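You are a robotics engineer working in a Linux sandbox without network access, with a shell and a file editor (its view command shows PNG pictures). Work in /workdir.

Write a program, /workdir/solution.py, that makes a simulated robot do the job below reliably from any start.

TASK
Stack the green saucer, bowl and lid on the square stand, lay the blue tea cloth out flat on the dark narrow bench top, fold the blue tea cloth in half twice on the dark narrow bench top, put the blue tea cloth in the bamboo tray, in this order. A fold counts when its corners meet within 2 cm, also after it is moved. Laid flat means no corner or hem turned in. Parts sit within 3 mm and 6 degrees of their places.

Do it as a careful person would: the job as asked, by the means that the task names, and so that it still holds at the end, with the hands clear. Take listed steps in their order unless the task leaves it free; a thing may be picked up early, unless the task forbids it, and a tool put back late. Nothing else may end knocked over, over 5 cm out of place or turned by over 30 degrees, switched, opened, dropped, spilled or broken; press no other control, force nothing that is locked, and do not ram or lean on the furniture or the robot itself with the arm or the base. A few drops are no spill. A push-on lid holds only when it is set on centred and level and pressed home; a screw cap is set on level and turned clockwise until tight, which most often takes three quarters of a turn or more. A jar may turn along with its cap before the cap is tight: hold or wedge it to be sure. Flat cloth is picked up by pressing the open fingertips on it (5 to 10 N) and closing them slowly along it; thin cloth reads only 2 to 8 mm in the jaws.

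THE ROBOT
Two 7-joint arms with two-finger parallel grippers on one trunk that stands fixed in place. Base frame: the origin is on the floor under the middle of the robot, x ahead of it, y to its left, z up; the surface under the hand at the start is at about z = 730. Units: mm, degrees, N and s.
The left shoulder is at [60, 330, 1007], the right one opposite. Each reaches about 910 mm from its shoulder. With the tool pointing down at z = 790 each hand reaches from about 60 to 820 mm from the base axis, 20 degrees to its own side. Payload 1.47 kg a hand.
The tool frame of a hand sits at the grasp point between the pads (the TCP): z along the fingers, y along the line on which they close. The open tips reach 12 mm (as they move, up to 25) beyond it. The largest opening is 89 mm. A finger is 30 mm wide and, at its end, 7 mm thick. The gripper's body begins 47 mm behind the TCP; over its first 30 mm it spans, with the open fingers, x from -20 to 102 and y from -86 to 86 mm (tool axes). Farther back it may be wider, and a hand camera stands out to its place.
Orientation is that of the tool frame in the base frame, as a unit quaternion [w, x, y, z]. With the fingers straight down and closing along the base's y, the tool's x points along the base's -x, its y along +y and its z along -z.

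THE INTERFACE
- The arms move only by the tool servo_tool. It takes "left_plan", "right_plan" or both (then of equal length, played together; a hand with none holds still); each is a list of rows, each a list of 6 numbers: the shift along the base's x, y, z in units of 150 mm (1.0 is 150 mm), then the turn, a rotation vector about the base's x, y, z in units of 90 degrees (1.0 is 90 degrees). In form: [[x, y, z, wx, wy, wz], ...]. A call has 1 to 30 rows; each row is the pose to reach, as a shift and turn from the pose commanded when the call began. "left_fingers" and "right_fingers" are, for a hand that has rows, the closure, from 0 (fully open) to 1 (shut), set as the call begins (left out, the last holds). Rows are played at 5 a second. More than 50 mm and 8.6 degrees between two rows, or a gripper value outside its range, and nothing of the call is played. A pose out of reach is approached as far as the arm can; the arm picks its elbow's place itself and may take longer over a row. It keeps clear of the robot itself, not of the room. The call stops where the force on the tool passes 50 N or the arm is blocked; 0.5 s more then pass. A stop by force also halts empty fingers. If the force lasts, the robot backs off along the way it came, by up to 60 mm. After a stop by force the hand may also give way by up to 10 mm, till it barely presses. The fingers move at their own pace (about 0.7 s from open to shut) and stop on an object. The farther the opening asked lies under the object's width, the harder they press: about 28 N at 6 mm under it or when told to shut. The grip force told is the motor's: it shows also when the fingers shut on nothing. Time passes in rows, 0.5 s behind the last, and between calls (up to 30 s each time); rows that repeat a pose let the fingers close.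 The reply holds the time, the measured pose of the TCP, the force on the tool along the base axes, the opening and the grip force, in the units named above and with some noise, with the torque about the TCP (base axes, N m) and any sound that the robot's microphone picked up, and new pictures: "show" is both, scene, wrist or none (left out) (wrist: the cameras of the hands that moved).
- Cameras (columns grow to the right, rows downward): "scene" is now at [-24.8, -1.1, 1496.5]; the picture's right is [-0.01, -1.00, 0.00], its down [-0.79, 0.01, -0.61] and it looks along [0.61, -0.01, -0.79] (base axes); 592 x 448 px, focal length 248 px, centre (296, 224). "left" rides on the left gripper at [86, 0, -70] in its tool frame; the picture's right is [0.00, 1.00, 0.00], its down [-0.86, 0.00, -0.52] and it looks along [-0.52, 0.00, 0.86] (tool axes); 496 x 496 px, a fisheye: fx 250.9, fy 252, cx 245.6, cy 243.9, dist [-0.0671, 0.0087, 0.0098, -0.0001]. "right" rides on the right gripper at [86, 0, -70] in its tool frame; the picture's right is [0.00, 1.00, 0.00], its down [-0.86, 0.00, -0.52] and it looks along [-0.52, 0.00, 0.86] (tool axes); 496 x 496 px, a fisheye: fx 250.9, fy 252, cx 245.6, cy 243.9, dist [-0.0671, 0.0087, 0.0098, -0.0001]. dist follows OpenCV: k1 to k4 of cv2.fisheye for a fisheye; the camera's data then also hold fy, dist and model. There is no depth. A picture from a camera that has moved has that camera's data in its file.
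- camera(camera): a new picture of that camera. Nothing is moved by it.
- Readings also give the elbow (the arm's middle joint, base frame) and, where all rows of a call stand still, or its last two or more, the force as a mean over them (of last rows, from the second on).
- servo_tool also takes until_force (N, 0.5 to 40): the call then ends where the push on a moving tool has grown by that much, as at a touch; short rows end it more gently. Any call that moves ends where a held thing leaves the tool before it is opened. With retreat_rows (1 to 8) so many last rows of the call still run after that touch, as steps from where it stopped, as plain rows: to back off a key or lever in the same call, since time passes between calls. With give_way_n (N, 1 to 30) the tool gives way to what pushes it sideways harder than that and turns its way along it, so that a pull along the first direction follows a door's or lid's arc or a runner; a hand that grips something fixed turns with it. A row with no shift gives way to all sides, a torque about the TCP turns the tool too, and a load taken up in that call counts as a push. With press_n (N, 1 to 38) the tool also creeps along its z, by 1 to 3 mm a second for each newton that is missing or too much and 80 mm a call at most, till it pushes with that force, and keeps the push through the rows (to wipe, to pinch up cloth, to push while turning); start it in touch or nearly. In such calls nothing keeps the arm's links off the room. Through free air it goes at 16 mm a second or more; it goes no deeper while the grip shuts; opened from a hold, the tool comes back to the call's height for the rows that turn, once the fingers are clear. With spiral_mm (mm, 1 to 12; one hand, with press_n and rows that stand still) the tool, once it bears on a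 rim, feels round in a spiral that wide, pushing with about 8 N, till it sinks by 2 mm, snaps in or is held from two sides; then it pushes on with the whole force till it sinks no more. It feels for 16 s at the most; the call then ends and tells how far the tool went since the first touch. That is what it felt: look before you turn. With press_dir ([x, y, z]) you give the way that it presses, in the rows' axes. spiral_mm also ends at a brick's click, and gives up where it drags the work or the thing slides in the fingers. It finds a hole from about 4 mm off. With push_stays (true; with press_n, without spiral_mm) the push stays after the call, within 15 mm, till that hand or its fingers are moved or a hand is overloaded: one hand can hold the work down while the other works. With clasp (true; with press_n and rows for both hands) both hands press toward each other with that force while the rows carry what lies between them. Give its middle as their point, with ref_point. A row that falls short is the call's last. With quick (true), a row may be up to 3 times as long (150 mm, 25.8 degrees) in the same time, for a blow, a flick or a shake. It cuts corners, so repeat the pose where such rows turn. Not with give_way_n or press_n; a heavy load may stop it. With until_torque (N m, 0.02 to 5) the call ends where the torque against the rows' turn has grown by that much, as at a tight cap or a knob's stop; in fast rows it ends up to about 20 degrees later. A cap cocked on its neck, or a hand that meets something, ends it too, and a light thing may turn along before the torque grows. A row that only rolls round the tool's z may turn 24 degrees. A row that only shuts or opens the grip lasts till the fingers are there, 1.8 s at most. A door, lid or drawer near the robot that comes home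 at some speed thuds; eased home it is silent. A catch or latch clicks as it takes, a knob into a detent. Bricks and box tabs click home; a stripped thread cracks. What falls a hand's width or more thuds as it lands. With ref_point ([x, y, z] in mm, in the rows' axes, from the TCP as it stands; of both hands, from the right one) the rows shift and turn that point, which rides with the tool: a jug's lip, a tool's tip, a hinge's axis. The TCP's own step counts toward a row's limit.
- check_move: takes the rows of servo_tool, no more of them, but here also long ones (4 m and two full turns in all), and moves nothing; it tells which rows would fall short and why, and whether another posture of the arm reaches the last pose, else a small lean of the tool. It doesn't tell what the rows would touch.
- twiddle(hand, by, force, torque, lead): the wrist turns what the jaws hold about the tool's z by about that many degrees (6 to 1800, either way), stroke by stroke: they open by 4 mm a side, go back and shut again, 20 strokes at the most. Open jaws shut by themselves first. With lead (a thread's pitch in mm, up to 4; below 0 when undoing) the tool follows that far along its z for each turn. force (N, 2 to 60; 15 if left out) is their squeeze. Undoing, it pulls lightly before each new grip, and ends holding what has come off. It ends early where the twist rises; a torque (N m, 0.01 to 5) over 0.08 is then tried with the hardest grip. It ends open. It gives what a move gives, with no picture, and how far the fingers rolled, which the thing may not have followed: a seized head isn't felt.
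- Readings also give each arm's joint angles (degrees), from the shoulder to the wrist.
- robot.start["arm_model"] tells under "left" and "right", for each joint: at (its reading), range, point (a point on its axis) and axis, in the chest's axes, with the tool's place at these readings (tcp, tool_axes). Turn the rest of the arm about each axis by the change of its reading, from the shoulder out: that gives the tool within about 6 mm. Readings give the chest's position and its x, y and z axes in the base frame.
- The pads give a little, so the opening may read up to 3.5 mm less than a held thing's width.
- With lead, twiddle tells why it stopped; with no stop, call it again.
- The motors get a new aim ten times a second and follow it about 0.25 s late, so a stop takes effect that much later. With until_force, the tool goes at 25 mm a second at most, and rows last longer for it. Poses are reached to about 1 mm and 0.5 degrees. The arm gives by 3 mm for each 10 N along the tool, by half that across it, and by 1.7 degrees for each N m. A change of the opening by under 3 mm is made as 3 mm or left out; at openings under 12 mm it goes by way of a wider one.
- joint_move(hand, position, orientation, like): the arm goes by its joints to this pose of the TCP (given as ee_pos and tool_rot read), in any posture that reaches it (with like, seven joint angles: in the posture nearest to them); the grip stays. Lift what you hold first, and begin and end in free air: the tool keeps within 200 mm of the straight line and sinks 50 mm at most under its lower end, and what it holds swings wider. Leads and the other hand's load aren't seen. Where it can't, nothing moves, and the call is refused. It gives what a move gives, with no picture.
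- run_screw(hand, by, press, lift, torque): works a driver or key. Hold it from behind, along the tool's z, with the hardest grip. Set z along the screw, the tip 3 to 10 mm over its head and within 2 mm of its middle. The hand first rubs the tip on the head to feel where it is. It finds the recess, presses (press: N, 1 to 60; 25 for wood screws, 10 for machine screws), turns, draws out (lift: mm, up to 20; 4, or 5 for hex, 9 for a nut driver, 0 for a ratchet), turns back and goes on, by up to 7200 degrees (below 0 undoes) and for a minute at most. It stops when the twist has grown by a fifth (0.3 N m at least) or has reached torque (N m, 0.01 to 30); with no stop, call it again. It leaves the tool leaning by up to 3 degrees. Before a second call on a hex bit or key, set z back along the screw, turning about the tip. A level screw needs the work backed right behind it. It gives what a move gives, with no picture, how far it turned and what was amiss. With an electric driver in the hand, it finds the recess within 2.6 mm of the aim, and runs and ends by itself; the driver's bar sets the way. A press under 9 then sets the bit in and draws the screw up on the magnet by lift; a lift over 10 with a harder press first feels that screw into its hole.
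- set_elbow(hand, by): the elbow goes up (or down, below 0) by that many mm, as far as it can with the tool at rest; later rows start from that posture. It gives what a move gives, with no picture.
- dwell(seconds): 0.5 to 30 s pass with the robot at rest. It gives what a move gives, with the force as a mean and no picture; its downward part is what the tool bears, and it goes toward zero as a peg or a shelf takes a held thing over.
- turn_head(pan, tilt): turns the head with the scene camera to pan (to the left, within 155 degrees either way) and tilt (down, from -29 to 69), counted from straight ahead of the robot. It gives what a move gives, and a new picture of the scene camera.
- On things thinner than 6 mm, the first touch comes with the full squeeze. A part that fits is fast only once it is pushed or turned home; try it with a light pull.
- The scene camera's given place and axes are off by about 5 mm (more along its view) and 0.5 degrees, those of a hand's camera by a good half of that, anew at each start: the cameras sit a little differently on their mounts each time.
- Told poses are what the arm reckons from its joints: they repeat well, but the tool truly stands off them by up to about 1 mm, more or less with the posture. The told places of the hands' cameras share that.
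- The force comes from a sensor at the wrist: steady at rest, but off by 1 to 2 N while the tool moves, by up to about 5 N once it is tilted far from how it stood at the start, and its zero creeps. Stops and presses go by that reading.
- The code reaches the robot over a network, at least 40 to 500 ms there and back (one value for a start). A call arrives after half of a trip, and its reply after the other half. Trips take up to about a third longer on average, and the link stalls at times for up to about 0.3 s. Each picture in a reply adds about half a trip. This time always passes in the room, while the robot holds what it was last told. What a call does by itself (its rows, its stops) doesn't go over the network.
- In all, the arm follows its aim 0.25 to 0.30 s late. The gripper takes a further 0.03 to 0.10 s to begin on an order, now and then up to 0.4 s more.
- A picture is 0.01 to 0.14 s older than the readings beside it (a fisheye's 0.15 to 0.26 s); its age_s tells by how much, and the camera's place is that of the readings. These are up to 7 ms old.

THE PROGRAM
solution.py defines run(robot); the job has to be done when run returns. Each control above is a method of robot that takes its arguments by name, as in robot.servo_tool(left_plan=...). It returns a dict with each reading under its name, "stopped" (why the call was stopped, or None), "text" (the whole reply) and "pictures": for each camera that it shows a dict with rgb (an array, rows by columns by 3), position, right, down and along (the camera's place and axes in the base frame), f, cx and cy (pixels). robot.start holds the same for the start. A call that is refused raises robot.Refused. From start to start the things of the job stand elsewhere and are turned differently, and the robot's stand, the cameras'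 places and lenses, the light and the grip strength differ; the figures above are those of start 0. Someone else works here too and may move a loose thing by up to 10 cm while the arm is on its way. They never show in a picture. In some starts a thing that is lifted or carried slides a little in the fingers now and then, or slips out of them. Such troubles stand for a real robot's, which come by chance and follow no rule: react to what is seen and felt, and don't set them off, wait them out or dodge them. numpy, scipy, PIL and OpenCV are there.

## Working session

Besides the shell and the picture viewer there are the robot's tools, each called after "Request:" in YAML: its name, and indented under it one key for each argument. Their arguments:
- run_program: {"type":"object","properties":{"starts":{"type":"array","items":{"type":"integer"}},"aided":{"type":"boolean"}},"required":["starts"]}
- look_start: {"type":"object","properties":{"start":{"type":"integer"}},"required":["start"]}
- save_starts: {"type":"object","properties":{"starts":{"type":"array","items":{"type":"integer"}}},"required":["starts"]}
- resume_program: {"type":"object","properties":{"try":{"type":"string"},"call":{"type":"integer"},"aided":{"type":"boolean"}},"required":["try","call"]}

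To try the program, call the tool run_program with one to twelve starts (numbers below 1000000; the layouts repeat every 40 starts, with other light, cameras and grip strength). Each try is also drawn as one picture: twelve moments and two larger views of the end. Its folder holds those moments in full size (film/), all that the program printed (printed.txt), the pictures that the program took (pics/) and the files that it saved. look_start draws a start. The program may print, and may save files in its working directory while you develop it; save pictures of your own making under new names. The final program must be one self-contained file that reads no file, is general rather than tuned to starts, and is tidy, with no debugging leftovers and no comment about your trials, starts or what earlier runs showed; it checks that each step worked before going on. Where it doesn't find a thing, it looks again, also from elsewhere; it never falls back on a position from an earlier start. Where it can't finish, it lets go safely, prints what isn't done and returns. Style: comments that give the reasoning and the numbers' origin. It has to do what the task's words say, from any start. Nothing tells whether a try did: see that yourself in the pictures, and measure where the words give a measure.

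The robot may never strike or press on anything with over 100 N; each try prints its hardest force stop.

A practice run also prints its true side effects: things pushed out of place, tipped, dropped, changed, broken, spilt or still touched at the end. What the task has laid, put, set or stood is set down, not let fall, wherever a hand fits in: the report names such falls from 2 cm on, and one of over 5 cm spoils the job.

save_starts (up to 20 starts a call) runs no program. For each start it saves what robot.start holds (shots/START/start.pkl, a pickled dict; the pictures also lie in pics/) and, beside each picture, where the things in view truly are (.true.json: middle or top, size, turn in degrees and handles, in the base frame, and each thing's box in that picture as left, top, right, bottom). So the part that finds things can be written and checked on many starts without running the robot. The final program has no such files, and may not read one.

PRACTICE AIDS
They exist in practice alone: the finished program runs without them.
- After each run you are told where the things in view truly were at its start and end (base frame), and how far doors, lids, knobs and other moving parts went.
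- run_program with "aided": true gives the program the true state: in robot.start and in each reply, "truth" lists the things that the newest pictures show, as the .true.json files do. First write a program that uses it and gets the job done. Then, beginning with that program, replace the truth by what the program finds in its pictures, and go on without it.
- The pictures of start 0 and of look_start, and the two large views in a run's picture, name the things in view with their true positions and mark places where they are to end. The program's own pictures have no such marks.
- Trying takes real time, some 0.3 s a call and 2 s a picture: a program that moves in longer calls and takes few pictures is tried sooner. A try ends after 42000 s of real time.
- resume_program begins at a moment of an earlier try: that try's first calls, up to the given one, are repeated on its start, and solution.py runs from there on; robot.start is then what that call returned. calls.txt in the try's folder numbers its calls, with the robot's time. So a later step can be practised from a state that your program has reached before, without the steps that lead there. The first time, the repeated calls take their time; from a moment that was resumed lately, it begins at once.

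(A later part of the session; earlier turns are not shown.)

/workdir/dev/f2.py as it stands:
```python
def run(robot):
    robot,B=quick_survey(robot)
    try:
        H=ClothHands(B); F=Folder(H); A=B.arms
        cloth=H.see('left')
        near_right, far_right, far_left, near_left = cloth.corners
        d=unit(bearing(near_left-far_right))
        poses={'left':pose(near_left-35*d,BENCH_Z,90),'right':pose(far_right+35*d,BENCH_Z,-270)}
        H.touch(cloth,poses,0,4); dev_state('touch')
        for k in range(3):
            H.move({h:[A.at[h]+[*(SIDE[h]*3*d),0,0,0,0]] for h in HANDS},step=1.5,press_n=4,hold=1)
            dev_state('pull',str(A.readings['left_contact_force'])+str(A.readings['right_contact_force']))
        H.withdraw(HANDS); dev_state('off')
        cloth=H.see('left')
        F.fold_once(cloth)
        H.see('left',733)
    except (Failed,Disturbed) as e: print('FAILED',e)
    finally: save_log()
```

```bash
cd /workdir; ls; ls src dev; wc -l src/*; python3 sm.py 082; python3 f2.py 082
```

```text
__pycache__
cc.py
cv.py
dev
dl.sh
f2.py
ft.py
hg.py
hv.py
kin.py
last.sh
lay.py
lg.py
lp.py
ls1.py
lv.py
mk.sh
mont.py
mv.py
mv2.py
ov.py
pics
pr.sh
pv.py
rc.py
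runs
shots
show.py
sm.py
sm.sh
solution.py
src
src_old1
src_old2
src_old3
src_old4
src_old5
src_old6
src_old7
start0
t10.py
t11.py
t12.py
t13.py
t14.py
t15.py
t16.py
t17.py
t18.py
t19.py
t2.py
t3.py
t4.py
t5.py
t6.py
t7.py
t8.py
t9.py
tab.py
tv.py
v
dev:
base0.py
c1.py
c2.py
c3.py
c4.py
c5.py
c6.py
c7.py
c8.py
c9.py
e1.py
e10.py
e11.py
e12.py
e13.py
e14.py
e15.py
e16.py
e17.py
e18.py
e19.py
e2.py
e3.py
e4.py
e5.py
e6.py
e7.py
e8.py
e9.py
f1.py
f10.py
f11.py
f2.py
f3.py
f4.py
f5.py
f6.py
f7.py
f8.py
f9.py
full.py
i1.py
k1.py
l1.py
n1.py
n2.py
n3.py
old_fold_pleat.py
p1.py
p2.py
s1.py
t1.py

src:
a_core.py
b_view.py
c_find.py
d_cloth.py
e_bench.py
f_stack.py
g_hands.py
h_spread.py
i_fold.py
j_job.py
z_log.py
   230 src/a_core.py
   122 src/b_view.py
   148 src/c_find.py
   168 src/d_cloth.py
   146 src/e_bench.py
   254 src/f_stack.py
   162 src/g_hands.py
   323 src/h_spread.py
   216 src/i_fold.py
    70 src/j_job.py
    94 src/z_log.py
  1933 total
082:23 #84 e298 w343 .34 fetch .35 pull .45 LAY .95 .97 .98 h5 P2/3 P2/3 P2/3 g6.3 S6 S6 S6 g2.2 S7 END#290  1.0/0 1.4/0 2.2/0 real 1632 | The job is done.
082:24 #73 e297 w312 .32 fetch .32 pull .40 LAY .85 LAY .98 .99 h5 P2/5 P1/5 P1/5 g2.0 S6 S7 S7 g6.8 S10 END#292  0.0/0 0.0/0 1.4/0 real 1753 | The job is done.
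082:25 #74 e349 w325 .35 fetch .37 pull .49 LAY .96 .97 .99 h6 P2/7 P2/8 P2/7 g1.9 S12 S13 S13 g2.6 S12 END#278  1.0/0 1.4/0 1.0/0 real 1544 | The job is done.
082:26 #80 e299 w317 .33 fetch .34 pull .40 LAY .75 pull .82 LAY .96 h3 P5/10 P4/10 P4/8 g2.5 S9 S8 S8 g2.5 <out of reach> S25 <SPOILT> S25 fetch S24 pull S54 pull P41/53 pull .40 LAY .43 pull .54 LAY .62 LAY .97 .99 h5 P2/9 P2/9 P2/9 g2.0 S7 S8 S8 g2.5 <out of reach> END#549  0.0/0 1.4/0 1.4/0 real 2678 | Not done: put the cloth in the tray.
082:27 #71 e500 w280 pushed [-2.  1.] 23 .30 fetch .33 pull .56 LAY .96 .99 h9 P1/4 P1/4 P1/4 g6.4 S12 S12 S12 g2.4 S8 pushed [ 1. -0.] 23 END#276  0.0/0 1.0/0 1.4/0 real 1671 | The job is done.
082:29 #80 e400 w318 .32 fetch .33 pull .43 LAY .95 .96 .99 h4 P2/7 P2/7 P2/7 g2.0 S16 S16 S16 g7.5 S14 END#284  1.0/0 2.0/0 2.0/0 real 1592 | The job is done.
082:30 #71 e399 w357 .34 fetch .34 pull .42 LAY .85 LAY .89 LAY .88 .89 fetch .88 .89 .89 fetch .89 fetch .72 LAY .87 LAY <the fingers are empty> .34 pull .36 LAY .31 fetch .33 LAY .32 fetch .32 END#354  1.0/0 1.0/0 2.0/0 real 1897 | Not done: lay the cloth flat; fold the c
082:31 #72 e399 w318 .34 fetch .36 pull .46 LAY .95 .96 .96 .97 LAY .93 .95 .97 .98 h5 P2/5 P2/5 P2/5 g2.0 S11 S12 S11 g8.2 S11 END#346  1.0/0 0.0/0 1.0/0 real 1760 | The job is done.
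082:33 #71 e400 w314 .33 fetch .35 pull .53 LAY .96 .97 1. 1. h3 P4/6 P4/6 P4/6 g2.0 S13 S13 S13 g8.4 S7 END#290  0.0/0 1.0/0 0.0/0 real 1573 | The job is done.
082:34 #73 e298 w320 .32 fetch .33 fetch .33 LAY <the fingers are empty> .34 LAY .69 LAY .99 1. h4 P4/6 P4/10 g2.0 S9 S8 S8 g2.4 S11 END#309  0.0/0 1.0/0 0.0/0 real 1801 | The job is done.
082:35 #76 e248 w193 pushed [ 5. -1.] 68 .35 fetch .34 pull .42 LAY .90 LAY .98 h6 P7/8 P8/8 P8/8 g2.0 S17 S17 S17 g8.5 <out of reach> S35 <SPOILT> S35 fetch S35 pull S29 pull S38 pull S57 shake .30 LAY .53 LAY <the fingers are empty> .31 pull .34 pull .38 pull <the arms would meet> .39 LAY .47 LAY .71 LAY pushed [-3.  2.] 67 END#502  1.0/0 1.0/0 1.0/0 real 2702 | Not done: lay the cloth flat; fold the c
082:94 #80 e199 w318 .34 fetch .37 pull .50 LAY .93 LAY 1. h5 P2/5 P2/4 P2/4 NOWAY g1.9 S14 S14 S14 NOWAY g2.9 S15 END#315  1.0/0 1.4/0 1.0/0 real 1699 | The job is done.
23 e298 2.2/0 lays1 up14 len275 end 539.5 lean [-10. 0.3]
      +2,+0 z3(6) -0,-3 z3(6) -0,-2 z3(6) up1:-0,-2 z3(6) shu:-1,-2 z2(5) pin:-1,-2 z2(5) han:+20,-2 z2(26) edg:+20,+2 z8(26) in:-2,-1 z2(7) edg:+18,+2 z6(25) in:-3,-1 z3(7) edg:+18,+1 z6(25) in:-4,-0 z3(7) edg:+20,+0 z7(27) in:-3,-1 z3(8) -3,-0 z3(7)
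24 e297 1.4/0 lays2 up16 len276 end 537.2 lean [-10. 0.3]
      +4,-1 z4(6) -3,-2 z5(7) -2,-4 z5(7) up2:-2,-4 z4(7) shu:-3,-4 z5(8) pin:-2,-4 z4(7) han:+11,-6 z7(20) edg:+9,-4 z3(14) in:-6,-4 z2(11) edg:+6,-4 z3(9) in:-5,-2 z2(10) edg:+6,-3 z3(9) in:-4,-3 z2(10) edg:+7,-3 z4(10) in:-5,-4 z2(11) -4,-3 z2(10)
25 e349 1.0/0 lays1 up13 len272 end 592.2 lean [-10. 0.4]
      +6,+0 z4(12) -0,-8 z4(13) +0,-8 z4(13) up1:+0,-7 z4(12) shu:+0,-7 z5(12) pin:+0,-6 z5(12) han:+22,-8 z3(26) edg:+25,-0 z9(26) in:-7,+0 z10(13) edg:+22,-0 z11(24) in:-6,+0 z10(12) edg:+23,+0 z11(25) in:-6,+0 z9(12) edg:+22,+0 z11(24) in:-6,+1 z9(12) -6,+2 z10(12)
26 e299 1.4/0 lays2 up15 len270 end 539.4 lean [-10. 0.4]
      +0,-0 z9(9) -1,-0 z8(8) -0,+0 z8(8) up1:-1,-0 z8(8) shu:-0,+0 z8(8) pin:-1,+0 z8(8) han:+17,-0 z6(24) edg:+12,+1 z4(18) !reach +14,-9 z2(25) !SPOILT +14,-9 z2(25) +14,-8 z2(24) +41,+12 z0(54)    end 541.2 lean [-10. 0.4]
      +6,+1 z3(7) +0,-6 z4(8) +0,-6 z4(8) up1:+0,-6 z4(8) shu:+0,-6 z4(7) pin:+0,-6 z4(8) han:+10,-2 z2(13) edg:+8,-0 z3(12) !reach
27 e500 1.4/0 lays1 up15 len274 end 740.2 lean [8.6 8.9]
      +9,+1 z2(12) +0,-8 z2(12) +2,-9 z2(12) up1:+2,-9 z2(12) shu:+1,-8 z2(11) pin:+0,-8 z2(12) han:+8,-6 z3(19) edg:+16,-1 z7(23) in:-6,+0 z2(9) edg:+18,+0 z9(25) in:-6,+1 z2(8) edg:+19,+1 z10(25) in:-5,+1 z2(8) edg:+20,-0 z9(27) in:-6,+0 z2(8) -6,+0 z2(8)
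29 e400 2.0/0 lays1 up13 len271 end 640.7 lean [-8.8 1. ]
      +10,+1 z1(16) +0,-10 z1(16) +2,-10 z1(16) up1:+2,-10 z1(16) shu:+0,-9 z1(15) pin:+0,-9 z1(15) han:+20,-7 z6(26) edg:+18,-3 z7(24) in:-8,+0 z9(14) edg:+19,-3 z8(24) in:-8,+0 z9(14) edg:+18,-2 z9(23) in:-7,+0 z9(13) edg:+19,-1 z10(23) in:-7,+0 z9(13) -7,+2 z10(14)
30 e399 2.0/0 !empty
31 e399 1.0/0 lays2 up13 len274 end 641.4 lean [-8.7 1.1]
      +4,+1 z10(11) +0,-4 z10(12) +1,-4 z10(11) up1:+1,-4 z10(11) shu:-0,-4 z10(11) pin:+0,-3 z10(11) han:+17,-6 z5(24) edg:+12,-2 z4(17) in:-4,-0 z5(11) edg:+12,-3 z5(16) in:-4,-0 z4(11) edg:+12,-3 z5(15) in:-4,-0 z4(11) edg:+12,-3 z6(16) in:-5,-0 z5(12) -4,-0 z4(11)
33 e400 0.0/0 lays1 up15 len274 end 638.7 lean [-9.3 0.6]
      +7,-2 z2(13) -2,-7 z2(13) -2,-7 z2(13) up1:-2,-7 z2(13) shu:-2,-7 z2(13) pin:-2,-7 z2(13) han:+14,-4 z5(19) edg:+10,-3 z2(14) in:-6,-2 z2(11) edg:+10,-2 z2(14) in:-4,-2 z2(8) edg:+9,-1 z2(14) in:-4,-1 z2(8) edg:+10,-0 z2(16) in:-4,-2 z2(8) -4,-2 z2(7)
34 e298 0.0/0 !empty lays3 up17 len272 end 537.5 lean [-10. 0.3]
      +4,-3 z3(9) -3,-4 z3(8) -2,-4 z3(8) up1:-2,-4 z3(8) shu:-2,-4 z3(7) pin:-2,-4 z3(7) han:+10,-4 z6(16) edg:+16,-0 z1(22) in:-6,-3 z2(11) edg:+9,+1 z2(15) in:-3,-3 z2(11) edg:+8,+1 z2(14) in:-4,-3 z2(12) edg:+10,-1 z2(17) in:-4,-2 z2(10) -4,-3 z3(11)
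35 e248 1.4/0 lays2 up14 len270 end 490.1 lean [-10. 0.2]
      +9,-8 z2(17) -9,-10 z2(17) -8,-9 z2(17) up1:-8,-9 z2(17) shu:-8,-10 z2(17) pin:-8,-9 z2(16) han:+18,-9 z14(30) edg:+26,+4 z8(36) !reach +18,-16 z10(35) !SPOILT +18,-16 z10(35) +18,-16 z10(35) +7,-18 z9(29) +4,-23 z10(38) -16,-24 z11(57) pin:-16,-26 z8(58)  !empty !meet   
94 e199 1.0/0 lays2 up10 len271 end 449.4 lean [-10. 0.3]
      +12,-1 z1(14) -2,-12 z1(14) -2,-12 z1(14) up1:-0,-12 z1(14) shu:-1,-12 z1(14) pin:-0,-12 z1(14) han:+10,-10 z3(23) edg:+12,-6 z2(14) in:-10,-1 z11(18) edg:+16,-4 z7(21) in:-8,+0 z11(16) edg:+14,-4 z7(18) in:-8,+0 z10(15) edg:+10,-4 z5(14) in:-8,+1 z10(15) -8,+1 z10(15)
```

```bash
cd /workdir; cat src/a_core.py src/b_view.py
```

```text
"""Stack a tea set, then spread, fold and put away a tea cloth.

Lengths are in mm, angles in degrees and forces in N, all in the base frame.
"""
from itertools import product
from typing import NamedTuple

import cv2
import numpy as np
from scipy import ndimage
from scipy.optimize import minimize
from scipy.spatial.transform import Rotation

HANDS = ("left", "right")
OTHER = {"left": "right", "right": "left"}
SIDE = {"left": 1, "right": -1}
SHOULDER = {"left": np.array([60.0, 330.0]), "right": np.array([60.0, -330.0])}
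BENCH_Z = 730.0
BENCH_DEPTH = 447.0         # from the front edge to the wall behind
MAX_GAP = 89.0
TIP = 25.0                  # nearly shut fingertips end this far beyond the TCP
CAMERA = (86.0, 0.0, -70.0)  # in the tool frame
UPRIGHT_REACH = 700.0       # from the shoulder with the tool upright: 649 of arm + 76 of wrist, less a reserve
WRIST_HEIGHT = 272.0        # from the fingertips back to the wrist's bend


class Failed(Exception):
    """A step could not be done; the message says which and why."""


def unit(angle):
    """Level unit vector at this bearing."""
    return np.array([np.cos(np.radians(angle)), np.sin(np.radians(angle))])


def bearing(vector):
    return float(np.degrees(np.arctan2(vector[1], vector[0])))


def wrap(angle, period=360.0):
    return (angle + period / 2) % period - period / 2


def norm(vector):
    return np.linalg.norm(vector, axis=-1)


# ---------------------------------------------------------------- moving the arms

def pose(xy, z, yaw, lean=(0.0, 0.0)):
    """A hand's pose: the point between the fingertips, the yaw and the lean.

    At yaw 0 the jaws close along y and the camera is on the robot's side. Yaw
    is not wrapped, so a move turns the way that the last joint allows. Lean is
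    a level vector: where the fingers point, and by how many degrees.
    """
    return np.array([xy[0], xy[1], z, yaw, lean[0], lean[1]], float)


def raised(p, by):
    return p + [0, 0, by, 0, 0, 0]


def axes_of(p):
    """The tool's axes, as columns, at this pose."""
    turn = Rotation.from_rotvec([p[5], -p[4], 0], degrees=True) * Rotation.from_euler("z", p[3], degrees=True)
    return turn.as_matrix() @ np.diag([-1.0, 1.0, -1.0])


def tcp_of(p):
    return p[:3] - TIP * axes_of(p)[:, 2]


def yaw_range(hand, xy):
    """Yaws that the last joint allows: all but those that point the camera at the shoulder."""
    out = bearing(np.asarray(xy) - SHOULDER[hand])
    return (out + 12, out + 348) if hand == "left" else (out - 348, out - 12)


def least_lean(hand, xy, z):
    """The way out from the shoulder, and the least lean that way (below 0: inward) at which a point is reached."""
    out = np.asarray(xy) - SHOULDER[hand]
    # A raised wrist leaves less of the arm's 649 mm for the level reach.
    lost = 649 - np.sqrt(max(649 ** 2 - (z + WRIST_HEIGHT - 1007) ** 2, 0))
    missing = norm(out) + lost - UPRIGHT_REACH
    return out / norm(out), np.degrees(np.arcsin(np.clip(missing / (WRIST_HEIGHT - 25 * np.sign(missing)), -1, 0.6)))


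def lean_to_reach(hand, xy, z=BENCH_Z):
    out, least = least_lean(hand, xy, z)
    return out * max(least, 0)


def within_reach(hand, p):
    """The pose, leaned outward as much more as it takes to reach it."""
    out, least = least_lean(hand, p[:2], p[2])
    return pose(p, p[2], p[3], p[4:] + out * max(least - p[4:] @ out, 0))


def short_by(gap):
    """How much less far than TIP the fingertips reach at an opening: they swing out on an arc."""
    return 13 * (gap / MAX_GAP) ** 3


def balls(hand, p, gap):
    """Middles and radii of balls that enclose a hand and its forearm. The elbow stays above the shoulder."""
    own = np.array([(0, -gap / 2, 5, 25), (0, gap / 2, 5, 25), (0, -20 - gap / 3, -45, 35), (0, 20 + gap / 3, -45, 35),
                    (45, 0, -75, 40), (85, 0, -80, 38), (0, 0, -100, 50), (0, 0, -150, 50), (0, 0, -200, 50), (0, 0, -247, 50)])
    middles = tcp_of(p) + own[:, :3] @ axes_of(p).T
    forearm = np.linspace(middles[-1], (100, 270 * SIDE[hand], 1290), 8)[1:5]
    return np.vstack([middles, forearm]), np.append(own[:, 3], [60] * len(forearm))


def apart(poses, gaps):
    """The distance between the two arms at these poses and openings."""
    (left, left_radii), (right, right_radii) = (balls(hand, poses[hand], gaps[hand]) for hand in HANDS)
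    return (norm(left[:, None] - right) - left_radii[:, None] - right_radii).min()


class Arms:
    """Moves the hands through lists of poses and keeps the newest readings."""

    def __init__(self, robot):
        self.robot = robot
        self.readings = dict(robot.start)
        self.at = {}
        for hand in HANDS:
            # The last joint's sign tells at which end of its range the hand starts.
            wound = self.readings[hand + "_joint angles"][6] > 0
            self.at[hand] = pose((0, 0), 0, 360.0 * SIDE[hand] * wound)
            self.sync(hand)

    def gap(self, hand):
        return self.readings[hand + "_finger_gap"]

    def push(self, hand):
        """Upward force on the tool."""
        return self.readings[hand + "_contact_force"][2]

    def axes(self, hand):
        w, x, y, z = self.readings[hand + "_tool_rot"]
        return Rotation.from_quat([x, y, z, w]).as_matrix()

    def measured(self, hand):
        axes = self.axes(hand)
        level = axes[:2, 2]
        lean = level / max(norm(level), 1e-9) * np.degrees(np.arccos(np.clip(-axes[2, 2], -1, 1)))
        upright = Rotation.from_rotvec([lean[1], -lean[0], 0], degrees=True).inv().as_matrix() @ axes
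        yaw = self.at[hand][3] + wrap(bearing(-upright[:2, 0]) - self.at[hand][3])
        tip = np.array(self.readings[hand + "_ee_pos"]) + TIP * axes[:, 2]
        return pose(tip, tip[2], yaw, lean)

    def sync(self, hand):
        self.at[hand] = self.measured(hand)

    def _rows(self, ways, step):
        """Cut the ways into rows within the limits of 50 mm and 8.6 degrees, the hands in step."""
        rows = {hand: [] for hand in ways}
        last = {hand: self.at[hand] for hand in ways}
        for targets in zip(*ways.values()):
            count = 1
            for hand, target in zip(ways, targets):
                change = target - last[hand]
                turn = abs(change[3]) + norm(change[4:])
                count = max(count, np.ceil(norm(change[:3]) / step), np.ceil(turn / 8.2))
            for hand, target in zip(ways, targets):
                rows[hand] += list(np.linspace(last[hand], target, int(count) + 1)[1:])
                last[hand] = target
        return rows

    def _plan(self, hand, rows):
        origin, axes = tcp_of(self.at[hand]), axes_of(self.at[hand])
        return [[*((tcp_of(p) - origin) / 150).tolist(),
                 *(Rotation.from_matrix(axes_of(p) @ axes.T).as_rotvec(degrees=True) / 90).tolist()] for p in rows]

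    def _would_meet(self, rows):
        """Whether the rows bring the arms too near. The robot's own check lets a hand run into the other arm."""
        gaps = {hand: self.gap(hand) for hand in HANDS}
        least = min(15, apart(self.at, gaps) - 3)
        return any(apart({**self.at, **dict(zip(rows, poses))}, gaps) < least for poses in zip(*rows.values()))

    def reaches(self, ways, step=25):
        """Whether the robot finds these ways free of its own body, from the posture that the arms are in."""
        return all(self.robot.check_move(**{hand + "_plan": self._plan(hand, rows[:30])})["text"] == "every row is in reach"
                   for hand, rows in self._rows(ways, step).items())

    def move(self, ways, step=40.0, gap=None, hold=0, **options):
        """Play {hand: [poses]} at `step` mm a row. Returns why it ended early, or None."""
        rows = self._rows(ways, step)
        if self._would_meet(rows):
            return "the arms would meet"
        rows = {hand: r + r[-1:] * hold for hand, r in rows.items()}
        while any(rows.values()):
            # A rotation vector can't tell a turn of over half a circle, so long turns take more calls.
            count = min(sum(abs(p[3] - self.at[hand][3]) < 150 for p in r[:30]) for hand, r in rows.items())
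            call = dict(options)
            for hand in rows:
                call[hand + "_plan"] = self._plan(hand, rows[hand][:count])
                if gap is not None:
                    call[hand + "_fingers"] = float(np.clip(1 - gap / MAX_GAP, 0, 1))
            reply = self.robot.servo_tool(**call)
            self.readings.update(reply)
            gap = None
            trouble = reply["stopped"] or ("out of reach" if "out of reach" in reply["text"] else None)
            for hand in rows:
                self.at[hand], rows[hand] = rows[hand][count - 1], rows[hand][count:]
                if trouble or "press_n" in options:
                    self.sync(hand)
            if trouble:
                return trouble
        return None

    def go(self, hand, *poses, **options):
        return self.move({hand: list(poses)}, **options)

    def stay(self, hands, rows, **options):
        return self.move({hand: [self.at[hand]] for hand in hands}, hold=rows - 1, **options)

    def twisted(self, hand):
        """Whether the upper arm has rolled far: left to itself, the elbow wanders till a joint meets its end."""
        return abs(self.readings[hand + "_joint angles"][2]) > 70

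    def settle_posture(self, hand, target):
        """Go to a pose by the joints, with the elbow up and the wrist unflipped: from there the whole bench is reached."""
        like = [20, -20, -20, 120, -10, 75, float(SIDE[hand] * target[3] - 180)]
        x, y, z, w = Rotation.from_matrix(axes_of(target)).as_quat()
        self.readings.update(self.robot.joint_move(
            hand=hand, position=tcp_of(target).tolist(), orientation=[w, x, y, z], like=like))
        self.at[hand] = target
        self.sync(hand)


# ---------------------------------------------------------------- pictures

def tints(rgb):
    """Brightness, ln(R/G) and ln(B/G). Shade and exposure hardly change the two ratios."""
    r, g, b = np.moveaxis(np.log(cv2.GaussianBlur(rgb, (0, 0), 1.0) + 4), -1, 0)
    return (r + g + b) / 3, r - g, b - g


def at_height(xy, z):
    xy = np.asarray(xy, float)
    return np.concatenate([xy, np.broadcast_to(np.asarray(z, float)[..., None], xy.shape[:-1] + (1,))], -1)


def grid(centre, half, step):
    """Points in rows along x and columns along y."""
    ticks = np.arange(-round(half / step), round(half / step) + 1) * step
    return np.stack(np.meshgrid(centre[0] + ticks, centre[1] + ticks, indexing="ij"), -1)


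class View:
    """One picture of a hand's camera, with the place it was taken from.

    `offset` is how far the camera sits off its told place, along its own axes.
    """

    def __init__(self, picture, offset=(0.0, 0.0, 0.0)):
        self.picture = picture
        self.axes = np.array([picture["right"], picture["down"], picture["along"]], float)
        self.place = np.array(picture["position"], float) + np.asarray(offset) @ self.axes
        # The gripper's white body fills the foot of the picture and shows the colour cast.
        rgb = np.asarray(picture["rgb"], np.float32)
        white = np.median(rgb[440:470, 200:300].reshape(-1, 3), axis=0)
        self.rgb = rgb * (white.mean() / white)
        self.light, self.red, self.blue = tints(self.rgb)
        self.warm, self.yellow = self.red - self.blue, self.light - 2 * self.blue   # high for all wood; for bamboo
        # Edges as complex numbers: twice the normal's direction, and a size that levels off toward 1.
        # Wood's grain is mostly in the brightness, so a change of hue counts for more.
        slopes = [np.dot([1j, 1], np.stack(np.gradient(c), 1)) for c in (self.light, 2.5 * self.red, 2.5 * self.blue)]
        size = np.sqrt(sum(np.abs(s) ** 2 for s in slopes)) + 1e-6
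        self.edges = sum(s ** 2 for s in slopes) / (size * (size + 0.06))

    def project(self, points):
        """Pixels (column, row) of base-frame points, by OpenCV's fisheye model."""
        pic = self.picture
        ray = (np.asarray(points, float) - self.place) @ self.axes.T
        across = np.maximum(norm(ray[..., :2]), 1e-9)
        angle = np.arctan2(across, ray[..., 2])
        bent = np.minimum(angle, 1.3)   # the polynomial means nothing outside the picture
        scale = angle * np.polyval([*pic["dist"][::-1], 1.0], bent ** 2) / across
        return np.stack([pic["cx"] + pic["f"] * ray[..., 0] * scale, pic["cy"] + pic["fy"] * ray[..., 1] * scale], -1)

    def sample(self, image, points):
        pixels = self.project(points)
        return ndimage.map_coordinates(image, [pixels[..., 1], pixels[..., 0]], order=1)

    def sees(self, points):
        """Whether points lie within the lens's circle and above row 280, where the fingers begin."""
        pixels = self.project(points)
        return (norm(pixels - 246) < 262) & (pixels.min(-1) > 1) & (pixels[..., 0] < 494) & (pixels[..., 1] < 280)

    def support(self, outline, places):
        """How well an outline runs along the picture's edges, from -1 to 1, at each of these places."""
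        points, tangents = outline
        points = np.asarray(places, float)[..., None, :] + points
        pixels = self.project(points)
        along = (self.project(points + tangents) - pixels) @ [1, 1j]
        edges = ndimage.map_coordinates(self.edges, [pixels[..., 1], pixels[..., 0]], order=1)
        return -np.real(edges * np.conj(along / np.abs(along)) ** 2).mean(-1)

    def fit(self, outline, near, within, depth=0.0):
        """The best place for an outline `within` so far of `near` (and `depth` in height), and its support."""
        step = max(norm(near - self.place) / 160, 1.1)    # a pixel and a half: finer than an edge is wide
        places = np.vstack([at_height(grid(near, within, step).reshape(-1, 2), near[2] + dz)
                            for dz in np.linspace(-depth, depth, 2 * int(depth / step) + 1)])
        best = places[np.argmax(self.support(outline, places))]
        free = np.eye(3)[:3 if depth else 2]
        shift, support = climb(lambda s: self.support(outline, best + s @ free), np.full(len(free), step))
        return best + shift @ free, support

    def fit_tilted(self, outline, near):
        """Like `fit`, for a thing that may be tilted about its outline's middle: place, degrees of tilt, support."""
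        middle = outline[0].mean(axis=0)

        def turned(tilt):
            turn = Rotation.from_rotvec([*tilt, 0], degrees=True)
            return turn.apply(outline[0] - middle) + middle, turn.apply(outline[1])

        best = near, 0.0, -1.0
        for tilt in [np.zeros(2), *(10 * unit(np.arange(0, 360, 60)).T)]:
            place = self.fit(turned(tilt), near, 10, depth=6)[0]
            change, support = climb(lambda c: self.support(turned(tilt + c[3:]), place + c[:3]), [1, 1, 1, 3, 3])
            if support > best[2] and abs(place[2] + change[2] - near[2]) < 12:
                best = place + change[:3], norm(tilt + change[3:]), support
            if support > 0.63:      # as good as a true fit gets
                break
        return best


def climb(score, steps):
    """The change of some parameters, from zero, that gives the nearest peak of a score; and that peak."""
    simplex = np.vstack([np.zeros(len(steps)), np.diag(steps)])
    found = minimize(lambda change: -score(change), simplex[0], method="Nelder-Mead",
                     options={"initial_simplex": simplex, "xatol": 0.03, "fatol": 1e-4})
    return found.x, -found.fun


def circle(radius, z):
    """An outline: its points and their tangents."""
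    angles = np.arange(0, 360, 6)
    return at_height(radius * unit(angles).T, z), at_height(unit(angles + 90).T, 0)


def square(width, yaw, z):
    sides = np.repeat(yaw + np.arange(0, 360, 90), 30)
    along = np.tile(np.linspace(-0.42, 0.42, 30), 4)    # short of the corners, which may be rounded
    return at_height(width * (unit(sides) / 2 + along * unit(sides + 90)).T, z), at_height(unit(sides + 90).T, 0)


def joined(*outlines):
    return tuple(np.concatenate(column) for column in zip(*outlines))
```

```bash
cd /workdir; cat src/g_hands.py src/i_fold.py src/j_job.py
```

```text
# ---------------------------------------------------------------- handling the cloth

LAYING_YAW = {"left": 90.0, "right": -270.0}    # jaws along x, and both cameras on the side away from the stack
PINCH_OPENING = 36.0


class Disturbed(Exception):
    """The cloth was moved, missed or lost in the middle of a step: it has to be looked at again."""


class Spoilt(Exception):
    """A fold has gone wrong: the cloth has to be laid flat again."""


def outside(points, thing, width):
    """How far each of some points is outside a square thing."""
    return np.abs((points - thing.place[:2]) @ unit(thing.yaw + np.array([0, 90]))).max(-1) - width / 2


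class ClothHands:
    """What the hands can do with the cloth."""

    def __init__(self, bench):
        self.bench = bench
        self.arms = bench.arms
        self.expected = None    # about where the cloth is

    def lane(self):
        """The y range that is free between the tray and the stand."""
        def half(thing, width):
            return width / 2 * np.abs(unit(thing.yaw)).sum()
        tray, stand = self.bench.tray, self.bench.stand
        return tray.place[1] + half(tray, TRAY_WIDTH), stand.place[1] - half(stand, STAND_WIDTH)

    def room(self, hand, p, gap):
        """Like Bench.room, for fingers that go down to the bench: they also have to miss the stand and the tray's rim."""
        bench = self.bench
        tips = p[:2] + np.array([(x, y * (gap / 2 + 8)) for x in (-15, 15) for y in (-1, 1)]) @ axes_of(p)[:2, :2].T
        rim = max(outside(tips, bench.tray, TRAY_WIDTH).min(), -outside(tips, bench.tray, TRAY_INSIDE).max())
        return min(bench.room(hand, p, gap), 3 + outside(tips, bench.stand, STAND_WIDTH).min(), 3 + rim,
                   10 + tips[:, 0].min() - bench.edge)

    def see(self, hand, z=BENCH_Z + 1, height=940):
        """The cloth's whole outline, seen from above."""
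        dev_bound()  # DEV
        bench = self.bench
        bench.park(OTHER[hand])
        if self.arms.twisted(hand):
            bench.park(hand)
        if self.expected is None:
            self.expected = np.array([bench.wall - 200, np.mean(self.lane())])
        for _ in range(3):
            cloth = find_cloth(bench.look(hand, self.expected, height, LAYING_YAW[hand]), bench.wall, z)
            if cloth is None:
                cloth = bench.search(hand, "cloth", lambda view: find_cloth(view, bench.wall, z))
            self.expected, height = cloth.middle, 950
            if cloth.whole:
                break
        dev_cloth(cloth)  # DEV
        return cloth

    def move(self, ways, **options):
        trouble = self.arms.move(ways, **options)
        if trouble:
            raise Disturbed(trouble)

    def ways(self, stops):
        """Poses of both hands in their planes of y, at stops of (mm from the front edge, height, lean along x)."""
        at, edge = self.arms.at, self.bench.edge
        return {hand: [within_reach(hand, pose((edge + x, at[hand][1]), BENCH_Z + z, at[hand][3], (lean, at[hand][5])))
                       for x, z, lean in stops] for hand in HANDS}

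    def follow(self, stops, **options):
        self.move(self.ways(stops), **options)

    def touch(self, poses, opening, force, seen=None):
        """Bring the fingertips down on the cloth and press. Two hands turn well apart, and then close in.

        If a smooth cloth was `seen`, a last picture from just above it has to agree; a heap gives way too soon for that.
        """
        if min(self.room(hand, p, opening) for hand, p in poses.items()) < 0:
            raise Disturbed("there is no room for the hands")
        over = {hand: within_reach(hand, raised(p, 110)) for hand, p in poses.items()}
        wide = max(150 - norm((poses["left"] - poses["right"])[:2]) / 2, 0) if len(poses) == 2 else 0
        for hand, p in over.items():
            if self.bench.travel(hand, within_reach(hand, p + [0, SIDE[hand] * wide, 0, 0, 0, 0]), gap=opening):
                raise Disturbed("a hand did not get over the cloth")
        self.move({hand: [over[hand], raised(p, 9 - short_by(opening))] for hand, p in poses.items()}, step=25, hold=1)
        if seen and not seen.shows_in(self.bench.picture(next(iter(poses)))):
            raise Disturbed("the cloth was moved")
        if not self.press(poses, force):
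            raise Disturbed("the fingers did not get down to the cloth")

    def press(self, hands, force):
        """A light press creeps slowly, so wait till it is felt. Returns whether it was."""
        for _ in range(4):
            self.arms.stay(hands, 6, press_n=force, push_stays=True)
            if all(self.arms.push(hand) > 0.6 * force for hand in hands):
                return True
        dprint('   press', [(self.arms.readings[h + '_contact_force'], self.arms.at[h].round(1)) for h in hands])  # DEV
        return False

    def slide(self, shifts, force, turns=None, step=9, push_stays=False):
        """Draw the cloth over the bench under the pressing fingertips, which grip it better than the bench does."""
        self.move({hand: [within_reach(hand, self.arms.at[hand] + [*shift, 0, turns[hand] if turns else 0, 0, 0])]
                   for hand, shift in shifts.items()}, step=step, press_n=force, push_stays=push_stays)
        if not push_stays:
            self.withdraw(shifts)

    def pinch(self, poses, seen=None):
        """Gather a pleat between the fingertips under pressure."""
        self.touch(poses, PINCH_OPENING, 7, seen)
        self.arms.stay(poses, 4, press_n=7, gap=0)
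        self.tighten(poses, 4)

    def tighten(self, hands, rise):
        """Fingers that bear on the bench don't shut wholly, so rise a little and shut them again."""
        arms = self.arms
        arms.move({hand: [raised(arms.at[hand], rise)] for hand in hands}, hold=2, gap=0)
        for hand in hands:
            arms.sync(hand)
        dev_state('pinched')  # DEV
        self.check_held(hands)

    def holds(self, hand):
        return 0.8 < self.arms.gap(hand) < 14

    def check_held(self, hands):
        if not all(self.holds(hand) for hand in hands):
            raise Disturbed("the fingers are empty")

    def withdraw(self, hands):
        at = self.arms.at
        self.arms.move({hand: [raised(at[hand], 40), within_reach(hand, raised(at[hand], 130))] for hand in hands}, step=25)

    def trail(self, hand):
        """Lay down a cloth that one hand holds. Drawn over the front edge, it doesn't bunch."""
        edge, lane, yaw = self.bench.edge, np.mean(self.lane()), self.arms.at[hand][3]
        yaw = np.clip(yaw, yaw_range(hand, (edge + 260, lane))[0] + 25, yaw_range(hand, (edge, lane))[1] - 25)
        stops = [(120, 330), (10, 330), (10, 215), (110, 135), (240, 60), (270, 20)]
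        self.arms.go(hand, within_reach(hand, pose(self.arms.at[hand], BENCH_Z + 250, self.arms.at[hand][3])),
                     *[within_reach(hand, pose((edge + x, lane), BENCH_Z + z, yaw)) for x, z in stops], step=22, hold=1)
        self.arms.stay([hand], 4, gap=40)
        self.withdraw([hand])
        self.expected = np.array([edge + 150, lane])

    def let_go(self):
        """After a mishap, set down on the bench whatever is still held, and raise the hands."""
        arms, bench = self.arms, self.bench
        # Let go near the front edge, a cloth that hangs over it would slide to the floor.
        lifted = [hand for hand in HANDS if self.holds(hand)
                  and (arms.at[hand][2] > BENCH_Z + 30 or arms.at[hand][0] < bench.edge + 110)][:1]
        for hand in HANDS:
            if hand not in lifted:
                arms.stay([hand], 3, gap=40)
                if arms.at[hand][2] < bench.TRAVEL_Z:
                    self.withdraw([hand])
        for hand in lifted:
            bench.park(OTHER[hand])
            self.trail(hand)


# ---------------------------------------------------------------- folding and putting away

def pad_pose(xy, z, gap, toward, lean, yaw):
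    """The pose that has the edge of the lower pad at a place and height, the fingers leaning toward a bearing."""
    reach, rise = gap / 2 * unit(lean) + short_by(gap) * unit(lean - 90)
    return pose(xy + reach * unit(toward), BENCH_Z + z + rise, toward + yaw, lean * unit(toward))


class Folder:
    """Folds the flat cloth twice and puts it in the tray.

    A pinched pleat shifts two layers against each other, so once the cloth is
    doubled, it is only slid whole or taken by its faces.
    """

    HAND = "right"      # for what one hand does: the tray is on its side
    NEAREST_END = 188.0  # x: the robot keeps a finger 180 mm out from its own stand, and the finger has to pass the end

    def __init__(self, hands):
        self.hands, self.bench, self.arms = hands, hands.bench, hands.arms
        self.to_turn = 0        # degrees by which the folded cloth has still to be turned

    def persist(self, cloth, z, act, can_act, done):
        """Act on the cloth and look at it again, till it is seen to be done."""
        for _ in range(9):
            try:
                act(cloth)
            except Disturbed as trouble:
                print(f"Folding the cloth: {trouble}; looking again.")
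                dprint('  !!', trouble)  # DEV
                self.hands.let_go()
            cloth = self.hands.see(self.HAND, BENCH_Z + z)
            if done(cloth):
                return cloth
            if not can_act(cloth):
                break
        raise Spoilt

    def first_fold(self, flat):
        return self.persist(flat, 2, self.halve, Cloth.is_flat, Cloth.is_halved)

    def second_fold(self, strip):
        return self.persist(strip, 3, self.quarter, Cloth.is_halved, Cloth.is_quartered)

    def store(self, packet):
        return self.persist(packet, 6, self.bring_to_tray, Cloth.is_packet, self.in_tray)

    def halve(self, cloth):
        """Lift the cloth by the middles of two sides, so that its own weight brings the halves together."""
        hands = self.hands
        near_right, far_right, far_left, near_left = cloth.corners
        ends = {"left": (near_left + far_left) / 2, "right": (near_right + far_right) / 2}
        across = bearing(ends["left"] - ends["right"])
        poses = {hand: within_reach(hand, pose(end - SIDE[hand] * 20 * unit(across), BENCH_Z, LAYING_YAW[hand] + across - 90))
                 for hand, end in ends.items()}
        span, lane = norm((poses["left"] - poses["right"])[:2]), np.mean(hands.lane())
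        hands.pinch(poses, cloth)
        hands.move({hand: [raised(self.arms.at[hand], 100),
                           within_reach(hand, pose((cloth.middle[0] - 30, lane + SIDE[hand] * (span / 2 - 1)),
                                                   BENCH_Z + HALF + 30, LAYING_YAW[hand]))] for hand in HANDS}, step=20, hold=1)
        dev_state('up')  # DEV
        hands.check_held(HANDS)
        # Draw the hanging halves over the front edge, and let go with the fingers trailing so that the fold lies down.
        hands.follow([(-10, 165, 0)], step=20, hold=2)
        hands.follow([(-10, 87, 0), (50, 53, 0), (110, 30, -17), (172, 13, -35)], step=20, hold=1)
        dev_state('drawn')  # DEV
        self.arms.stay(HANDS, 3, gap=27)
        hands.follow([(200, 48, -35), (170, 130, 0)], step=30)
        hands.expected = np.array([self.bench.edge + 115, lane])

    def shove(self, cloth, middle, to, by=0):
        """Bring a folded cloth's middle to a place under two pressing fingertips, square to the bench and turned so much."""
        lean = max((lean_to_reach(self.HAND, xy) for xy in (middle, to)), key=norm)
        self.hands.touch({self.HAND: pose(middle, BENCH_Z + 4, cloth.yaw - 270 - by, lean)}, 70, 5, cloth)
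        self.to_turn = 0
        # In a turn the cloth lags behind the fingers by about a twelfth.
        self.hands.slide({self.HAND: to - middle}, 5, {self.HAND: 1.08 * (by - cloth.yaw)})
        self.hands.expected = np.asarray(to)

    def overhang(self, cloth, length, wanted):
        """How far a folded cloth reaches over the front edge, if it lies as wanted. Else shoves it there and returns None."""
        edge = find_edge(cloth.view, self.bench.edge)
        x = max(edge - wanted, self.NEAREST_END) + length / 2
        middle = cloth.corners[1:3].mean(0) - length / 2 * unit(cloth.yaw)
        dprint('   over %.1f yaw %.1f' % (edge + length / 2 - middle[0], cloth.yaw))  # DEV
        right, left = self.hands.lane()
        if self.to_turn:
            self.shove(cloth, cloth.corners.mean(0), (x, (right + left) / 2 - 10), self.to_turn)
        elif abs(middle[0] - x) > 2.5 or abs(cloth.yaw) > 3:
            self.shove(cloth, middle, (x, np.clip(middle[1], right + 90, left - 120)))
        else:
            return edge + length / 2 - middle[0]
        return None

    def take_end(self, cloth, length, overhang):
        """Take the overhanging end by its faces.

        Returns the hand's pose as a function of the way from that end, its lean, and how deep the end is in the jaws."""
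        hand, hands, arms, ahead, wide = self.HAND, self.hands, self.arms, cloth.yaw, 86
        near = cloth.corners[1:3].mean(0) - length * unit(ahead)

        def at(along, z, lean, gap=0):
            return within_reach(hand, pad_pose(near + along * unit(ahead), z, gap, ahead, lean, -90))

        if self.bench.travel(hand, at(-15, 60, 10, wide), z=820, gap=wide):
            raise Disturbed("the hand did not get to the front edge")
        # The lean brings one pad below the bench's top while the other is still above it. Near the robot's body
        # there is only room to lean less, to go less deep and to pass the end more closely.
        for lean, below, clear in ((28, -22, 8), (24, -22, 8), *((21, -18, clear) for clear in (8, 6.5, 5, 3.5))):
            slope, closing = np.tan(np.radians(lean)), 17 - lean / 2
            stops = [(-clear - 15, 60, lean - 5), (-clear, 10, lean - 5), (-clear, -4, lean - 5),
                     (-3 - below * slope, below, lean)]
            if arms.reaches({hand: [at(along - 1, z, tilt + 0.5, wide) for along, z, tilt in stops]
                             + [at(overhang, closing, lean + 1)]}, step=8):
                break
        else:
            dprint('   no way down')  # DEV
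        over, *down = (at(*stop, wide) for stop in stops)
        hands.move({hand: [over]}, hold=1)
        if not cloth.shows_in(self.bench.picture(hand)):
            raise Disturbed("the cloth was moved")
        arms.go(hand, *down, step=8, hold=1)
        arms.go(hand, at(overhang + 2, below, lean, wide), step=3, until_force=3)
        under = min((arms.measured(hand) - at(0, 0, lean, wide))[:2] @ unit(ahead) - 1, overhang)
        hands.move({hand: [at(along, z, lean, wide) for along, z in ((under, below), (under + 2, 2), (overhang + 8, closing))]},
                   step=6, hold=1)
        dev_state('up%.0f' % under, 'lean %d clear %.1f' % (lean, clear))  # DEV
        # The jaws are quicker than the arm: closed in one go, the lower pad would push the end over.
        for gap in np.linspace(wide, 14, 6)[1:]:
            arms.go(hand, at(overhang + 8, closing, lean, gap), gap=gap, hold=1)
        arms.stay([hand], 2, gap=0)
        dev_state('shut')  # DEV
        hands.tighten([hand], 10)
        return at, lean, -below / unit(lean)[0]

    def quarter(self, strip):
        """Lay the strip along x with its near end over the front edge; once it lies so, carry that end to the other."""
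        hand, hands = self.HAND, self.hands
        self.to_turn = -90 * (strip.widths.mean() > strip.depths.mean())
        # Both layers have to overhang by some 10 mm for a pad to get under; at 25 mm the open end droops.
        overhang = self.overhang(strip, FULL, 16)
        if overhang is None:
            return
        at, lean, depth = self.take_end(strip, FULL, overhang)
        # What is in the jaws lies down beyond the fingertips. A way down steeper than 45 degrees would roll the fold too far.
        last = FULL - depth
        hands.move({hand: [at(40, 55, 0.8 * lean), at(last - 70, 55, 0), at(last, 11, -10)]}, step=11, hold=1)
        dev_state('over', 'moved end %.1f lean %s' % (at(last, 0, 0)[0], self.arms.at[hand][4:]))  # DEV
        self.arms.stay([hand], 3, gap=40)
        hands.withdraw([hand])
        hands.expected = strip.corners[1:3].mean(0) - HALF / 2 * unit(strip.yaw)
        self.to_turn = -90      # that brings the first fold to the front

    def in_tray(self, packet):
        self.bench.locate_tray()
        dprint('   out of tray %.0f' % outside(packet.outline, self.bench.tray, TRAY_INSIDE).max())  # DEV
        if outside(packet.outline, self.bench.tray, TRAY_INSIDE).max() > 1:
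            return False
        if not packet.is_quartered(dent=13):    # the fingers leave a dent in the fold
            raise Spoilt
        return True

    def trailing(self, xy, z, heading=-90, lean=35, gap=0):
        """The pose that draws the packet toward a heading, the fingers pointing back at it."""
        return within_reach(self.HAND, pad_pose(np.asarray(xy, float), z, gap, heading + 180, lean, -270))

    def trail_in(self):
        """Draw the hanging packet onto the bench, round a bend and over the tray's rim. Returns where the fingers end.

        Let down on the flat top, a corner that flares may be turned under; the front edge brushes it back."""
        edge, tray, (rim, left) = self.bench.edge, self.bench.tray.place[:2], self.hands.lane()
        y, last = min(rim + 220, left - 105), tray - [0, 45]      # its middle trails 45 mm behind
        # It hangs down by 120 mm, and its layers flare by up to 25.
        way = [self.trailing((edge + x, y), z, 0, lean) for x, z, lean in ((-35, 165, 15), (-35, 80, 15), (30, 50, 25), (90, 42, 25))]
        # It follows like a trailer whose axle is 108 mm behind the grip. The axle's bend is wider than half the
        # packet, so that the inner side is drawn too and not pushed.
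        bend = 110
        for heading in np.arange(0, -91, -10):
            axle = (tray[0] - bend, y - bend) + bend * unit(heading + 90)
            way.append(self.trailing(axle + 108 * unit(heading), 42, heading, 25))
        way += [self.trailing(last + [0, 50], 28), self.trailing(last, 16)]
        self.hands.move({self.HAND: way[:1]}, step=15, hold=2)
        dev_state('edge')  # DEV
        self.hands.move({self.HAND: way[1:]}, step=12, hold=1)
        dev_state('in')  # DEV
        return last

    def bring_to_tray(self, packet):
        """Take the packet by its first fold and trail it into the tray.

        Held there, neither fold can roll, and the dragging draws all four layers straight."""
        hand, hands, bench = self.HAND, self.hands, self.bench
        if outside(packet.middle, bench.tray, TRAY_INSIDE) < 0:
            return self.shove(packet, packet.corners.mean(0), bench.tray.place[:2])
        overhang = self.overhang(packet, HALF, 20)
        if overhang is None:
            return
        at, lean, _ = self.take_end(packet, HALF, overhang)
        hands.move({hand: [at(50, 90, lean), at(100, 160, 10)]}, step=15)
        dev_state('hang')  # DEV
        for _ in range(3):
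            hands.check_held([hand])
            last = self.trail_in()
            if shows_tray(bench.picture(hand), bench.tray):
                break
            print("The tray is no longer where it was; looking for it.")
            dprint('  !! tray moved')  # DEV
            hands.move({hand: [self.trailing(last + [0, 30], 70), self.trailing(last + [0, 90], 170, lean=10)]}, step=15)
            bench.locate_tray()
        else:
            raise Disturbed("the tray keeps moving")
        hands.move({hand: [self.trailing(last, 16, gap=24)]}, gap=24, hold=2)
        hands.move({hand: [self.trailing(last - [0, 30], 40, gap=24), self.trailing(last, 130, lean=0, gap=24)]}, step=15)
        hands.expected = bench.tray.place[:2]


# ---------------------------------------------------------------- the job

class Job:
    """The steps in their order, and which of them are still to do."""

    STEPS = ("stack the tea set", "lay the cloth flat", "fold the cloth twice", "put the cloth in the tray")
    LANE = 298.0    # the cloth's side, and what it may lie off the middle or askew

    def __init__(self, robot):
        self.bench = Bench(robot)
        self.stacker, self.hands = Stacker(self.bench), ClothHands(self.bench)
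        self.left_to_do = list(self.STEPS)
        self.stand_was = None   # where the stand has to be put back

    def stack(self):
        self.bench.survey()
        for part in PARTS:
            self.stacker.stack(part)
        self.left_to_do = list(self.STEPS[1:])

    def make_room(self):
        missing = self.LANE - np.ptp(self.hands.lane())
        if missing > 0:
            if self.stand_was is None:
                self.stand_was = self.bench.stand.place[:2]
            self.bench.park("right")
            self.stacker.make_room(missing + 20)

    def do_cloth(self):
        for _ in range(4):
            self.left_to_do = list(self.STEPS[1:])
            self.make_room()
            folder = Folder(self.hands)
            try:
                flat = Spreader(self.hands).spread()
                self.left_to_do.pop(0)
                packet = folder.second_fold(folder.first_fold(flat))
                self.left_to_do.pop(0)
                self.bench.locate_tray()
                folder.store(packet)
                self.left_to_do.pop(0)
                return
            except Spoilt:
                print("The folds are not neat; laying the cloth flat again.")
                dprint('  !! SPOILT')  # DEV
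        raise Failed("the cloth's folds did not come out neat")

    def clear_up(self):
        """Put the stand back if it was in the way, see that the stack has held, and take the hands off the bench."""
        self.bench.park("right")
        if self.STEPS[0] not in self.left_to_do:
            self.stacker.locate_stand()
            if self.stand_was is not None and not self.stacker.push_stand(self.stand_was):
                self.left_to_do.append("put the stand back")
            if not self.stacker.centred(PARTS[-1], within=4):
                self.left_to_do.insert(0, self.STEPS[0])
        self.bench.park("left")


def run(robot):
    job = Job(robot)
    for steps in ((job.stack, job.do_cloth), (job.hands.let_go, job.clear_up)):
        try:
            for step in steps:
                step()
        except (Failed, robot.Refused) as trouble:
            print(f"Stopping: {trouble}.")
    print("Not done: " + "; ".join(job.left_to_do) + "." if job.left_to_do else "The job is done.")
```

```bash
cd /workdir; ls runs | tail -14; grep -n "out of reach" runs/082*/dev.txt | head -20
```

```text
081_start83
081_start94
082_start23
082_start24
082_start25
082_start26
082_start27
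082_start29
082_start30
082_start31
082_start33
082_start34
082_start35
082_start94
runs/082_start26/dev.txt:63:   [271] right hand out of reach, approached as far as the arm can: row 29 (row 29: joint 1 at its end (1 is at the shoulder); short by 10.0 mm and 0.0 degrees)
runs/082_start26/dev.txt:64:  !! out of reach
runs/082_start26/dev.txt:138:   [534] right hand out of reach, approached as far as the arm can: row 29 (row 29: joint 1 at its end (1 is at the shoulder); short by 11.0 mm and 0.0 degrees)
runs/082_start26/dev.txt:139:  !! out of reach
runs/082_start35/dev.txt:62:   [254] right hand out of reach, approached as far as the arm can: row 25 (row 25: joint 1 at its end (1 is at the shoulder); short by 9.0 mm and 0.0 degrees)
runs/082_start35/dev.txt:63:  !! out of reach
```

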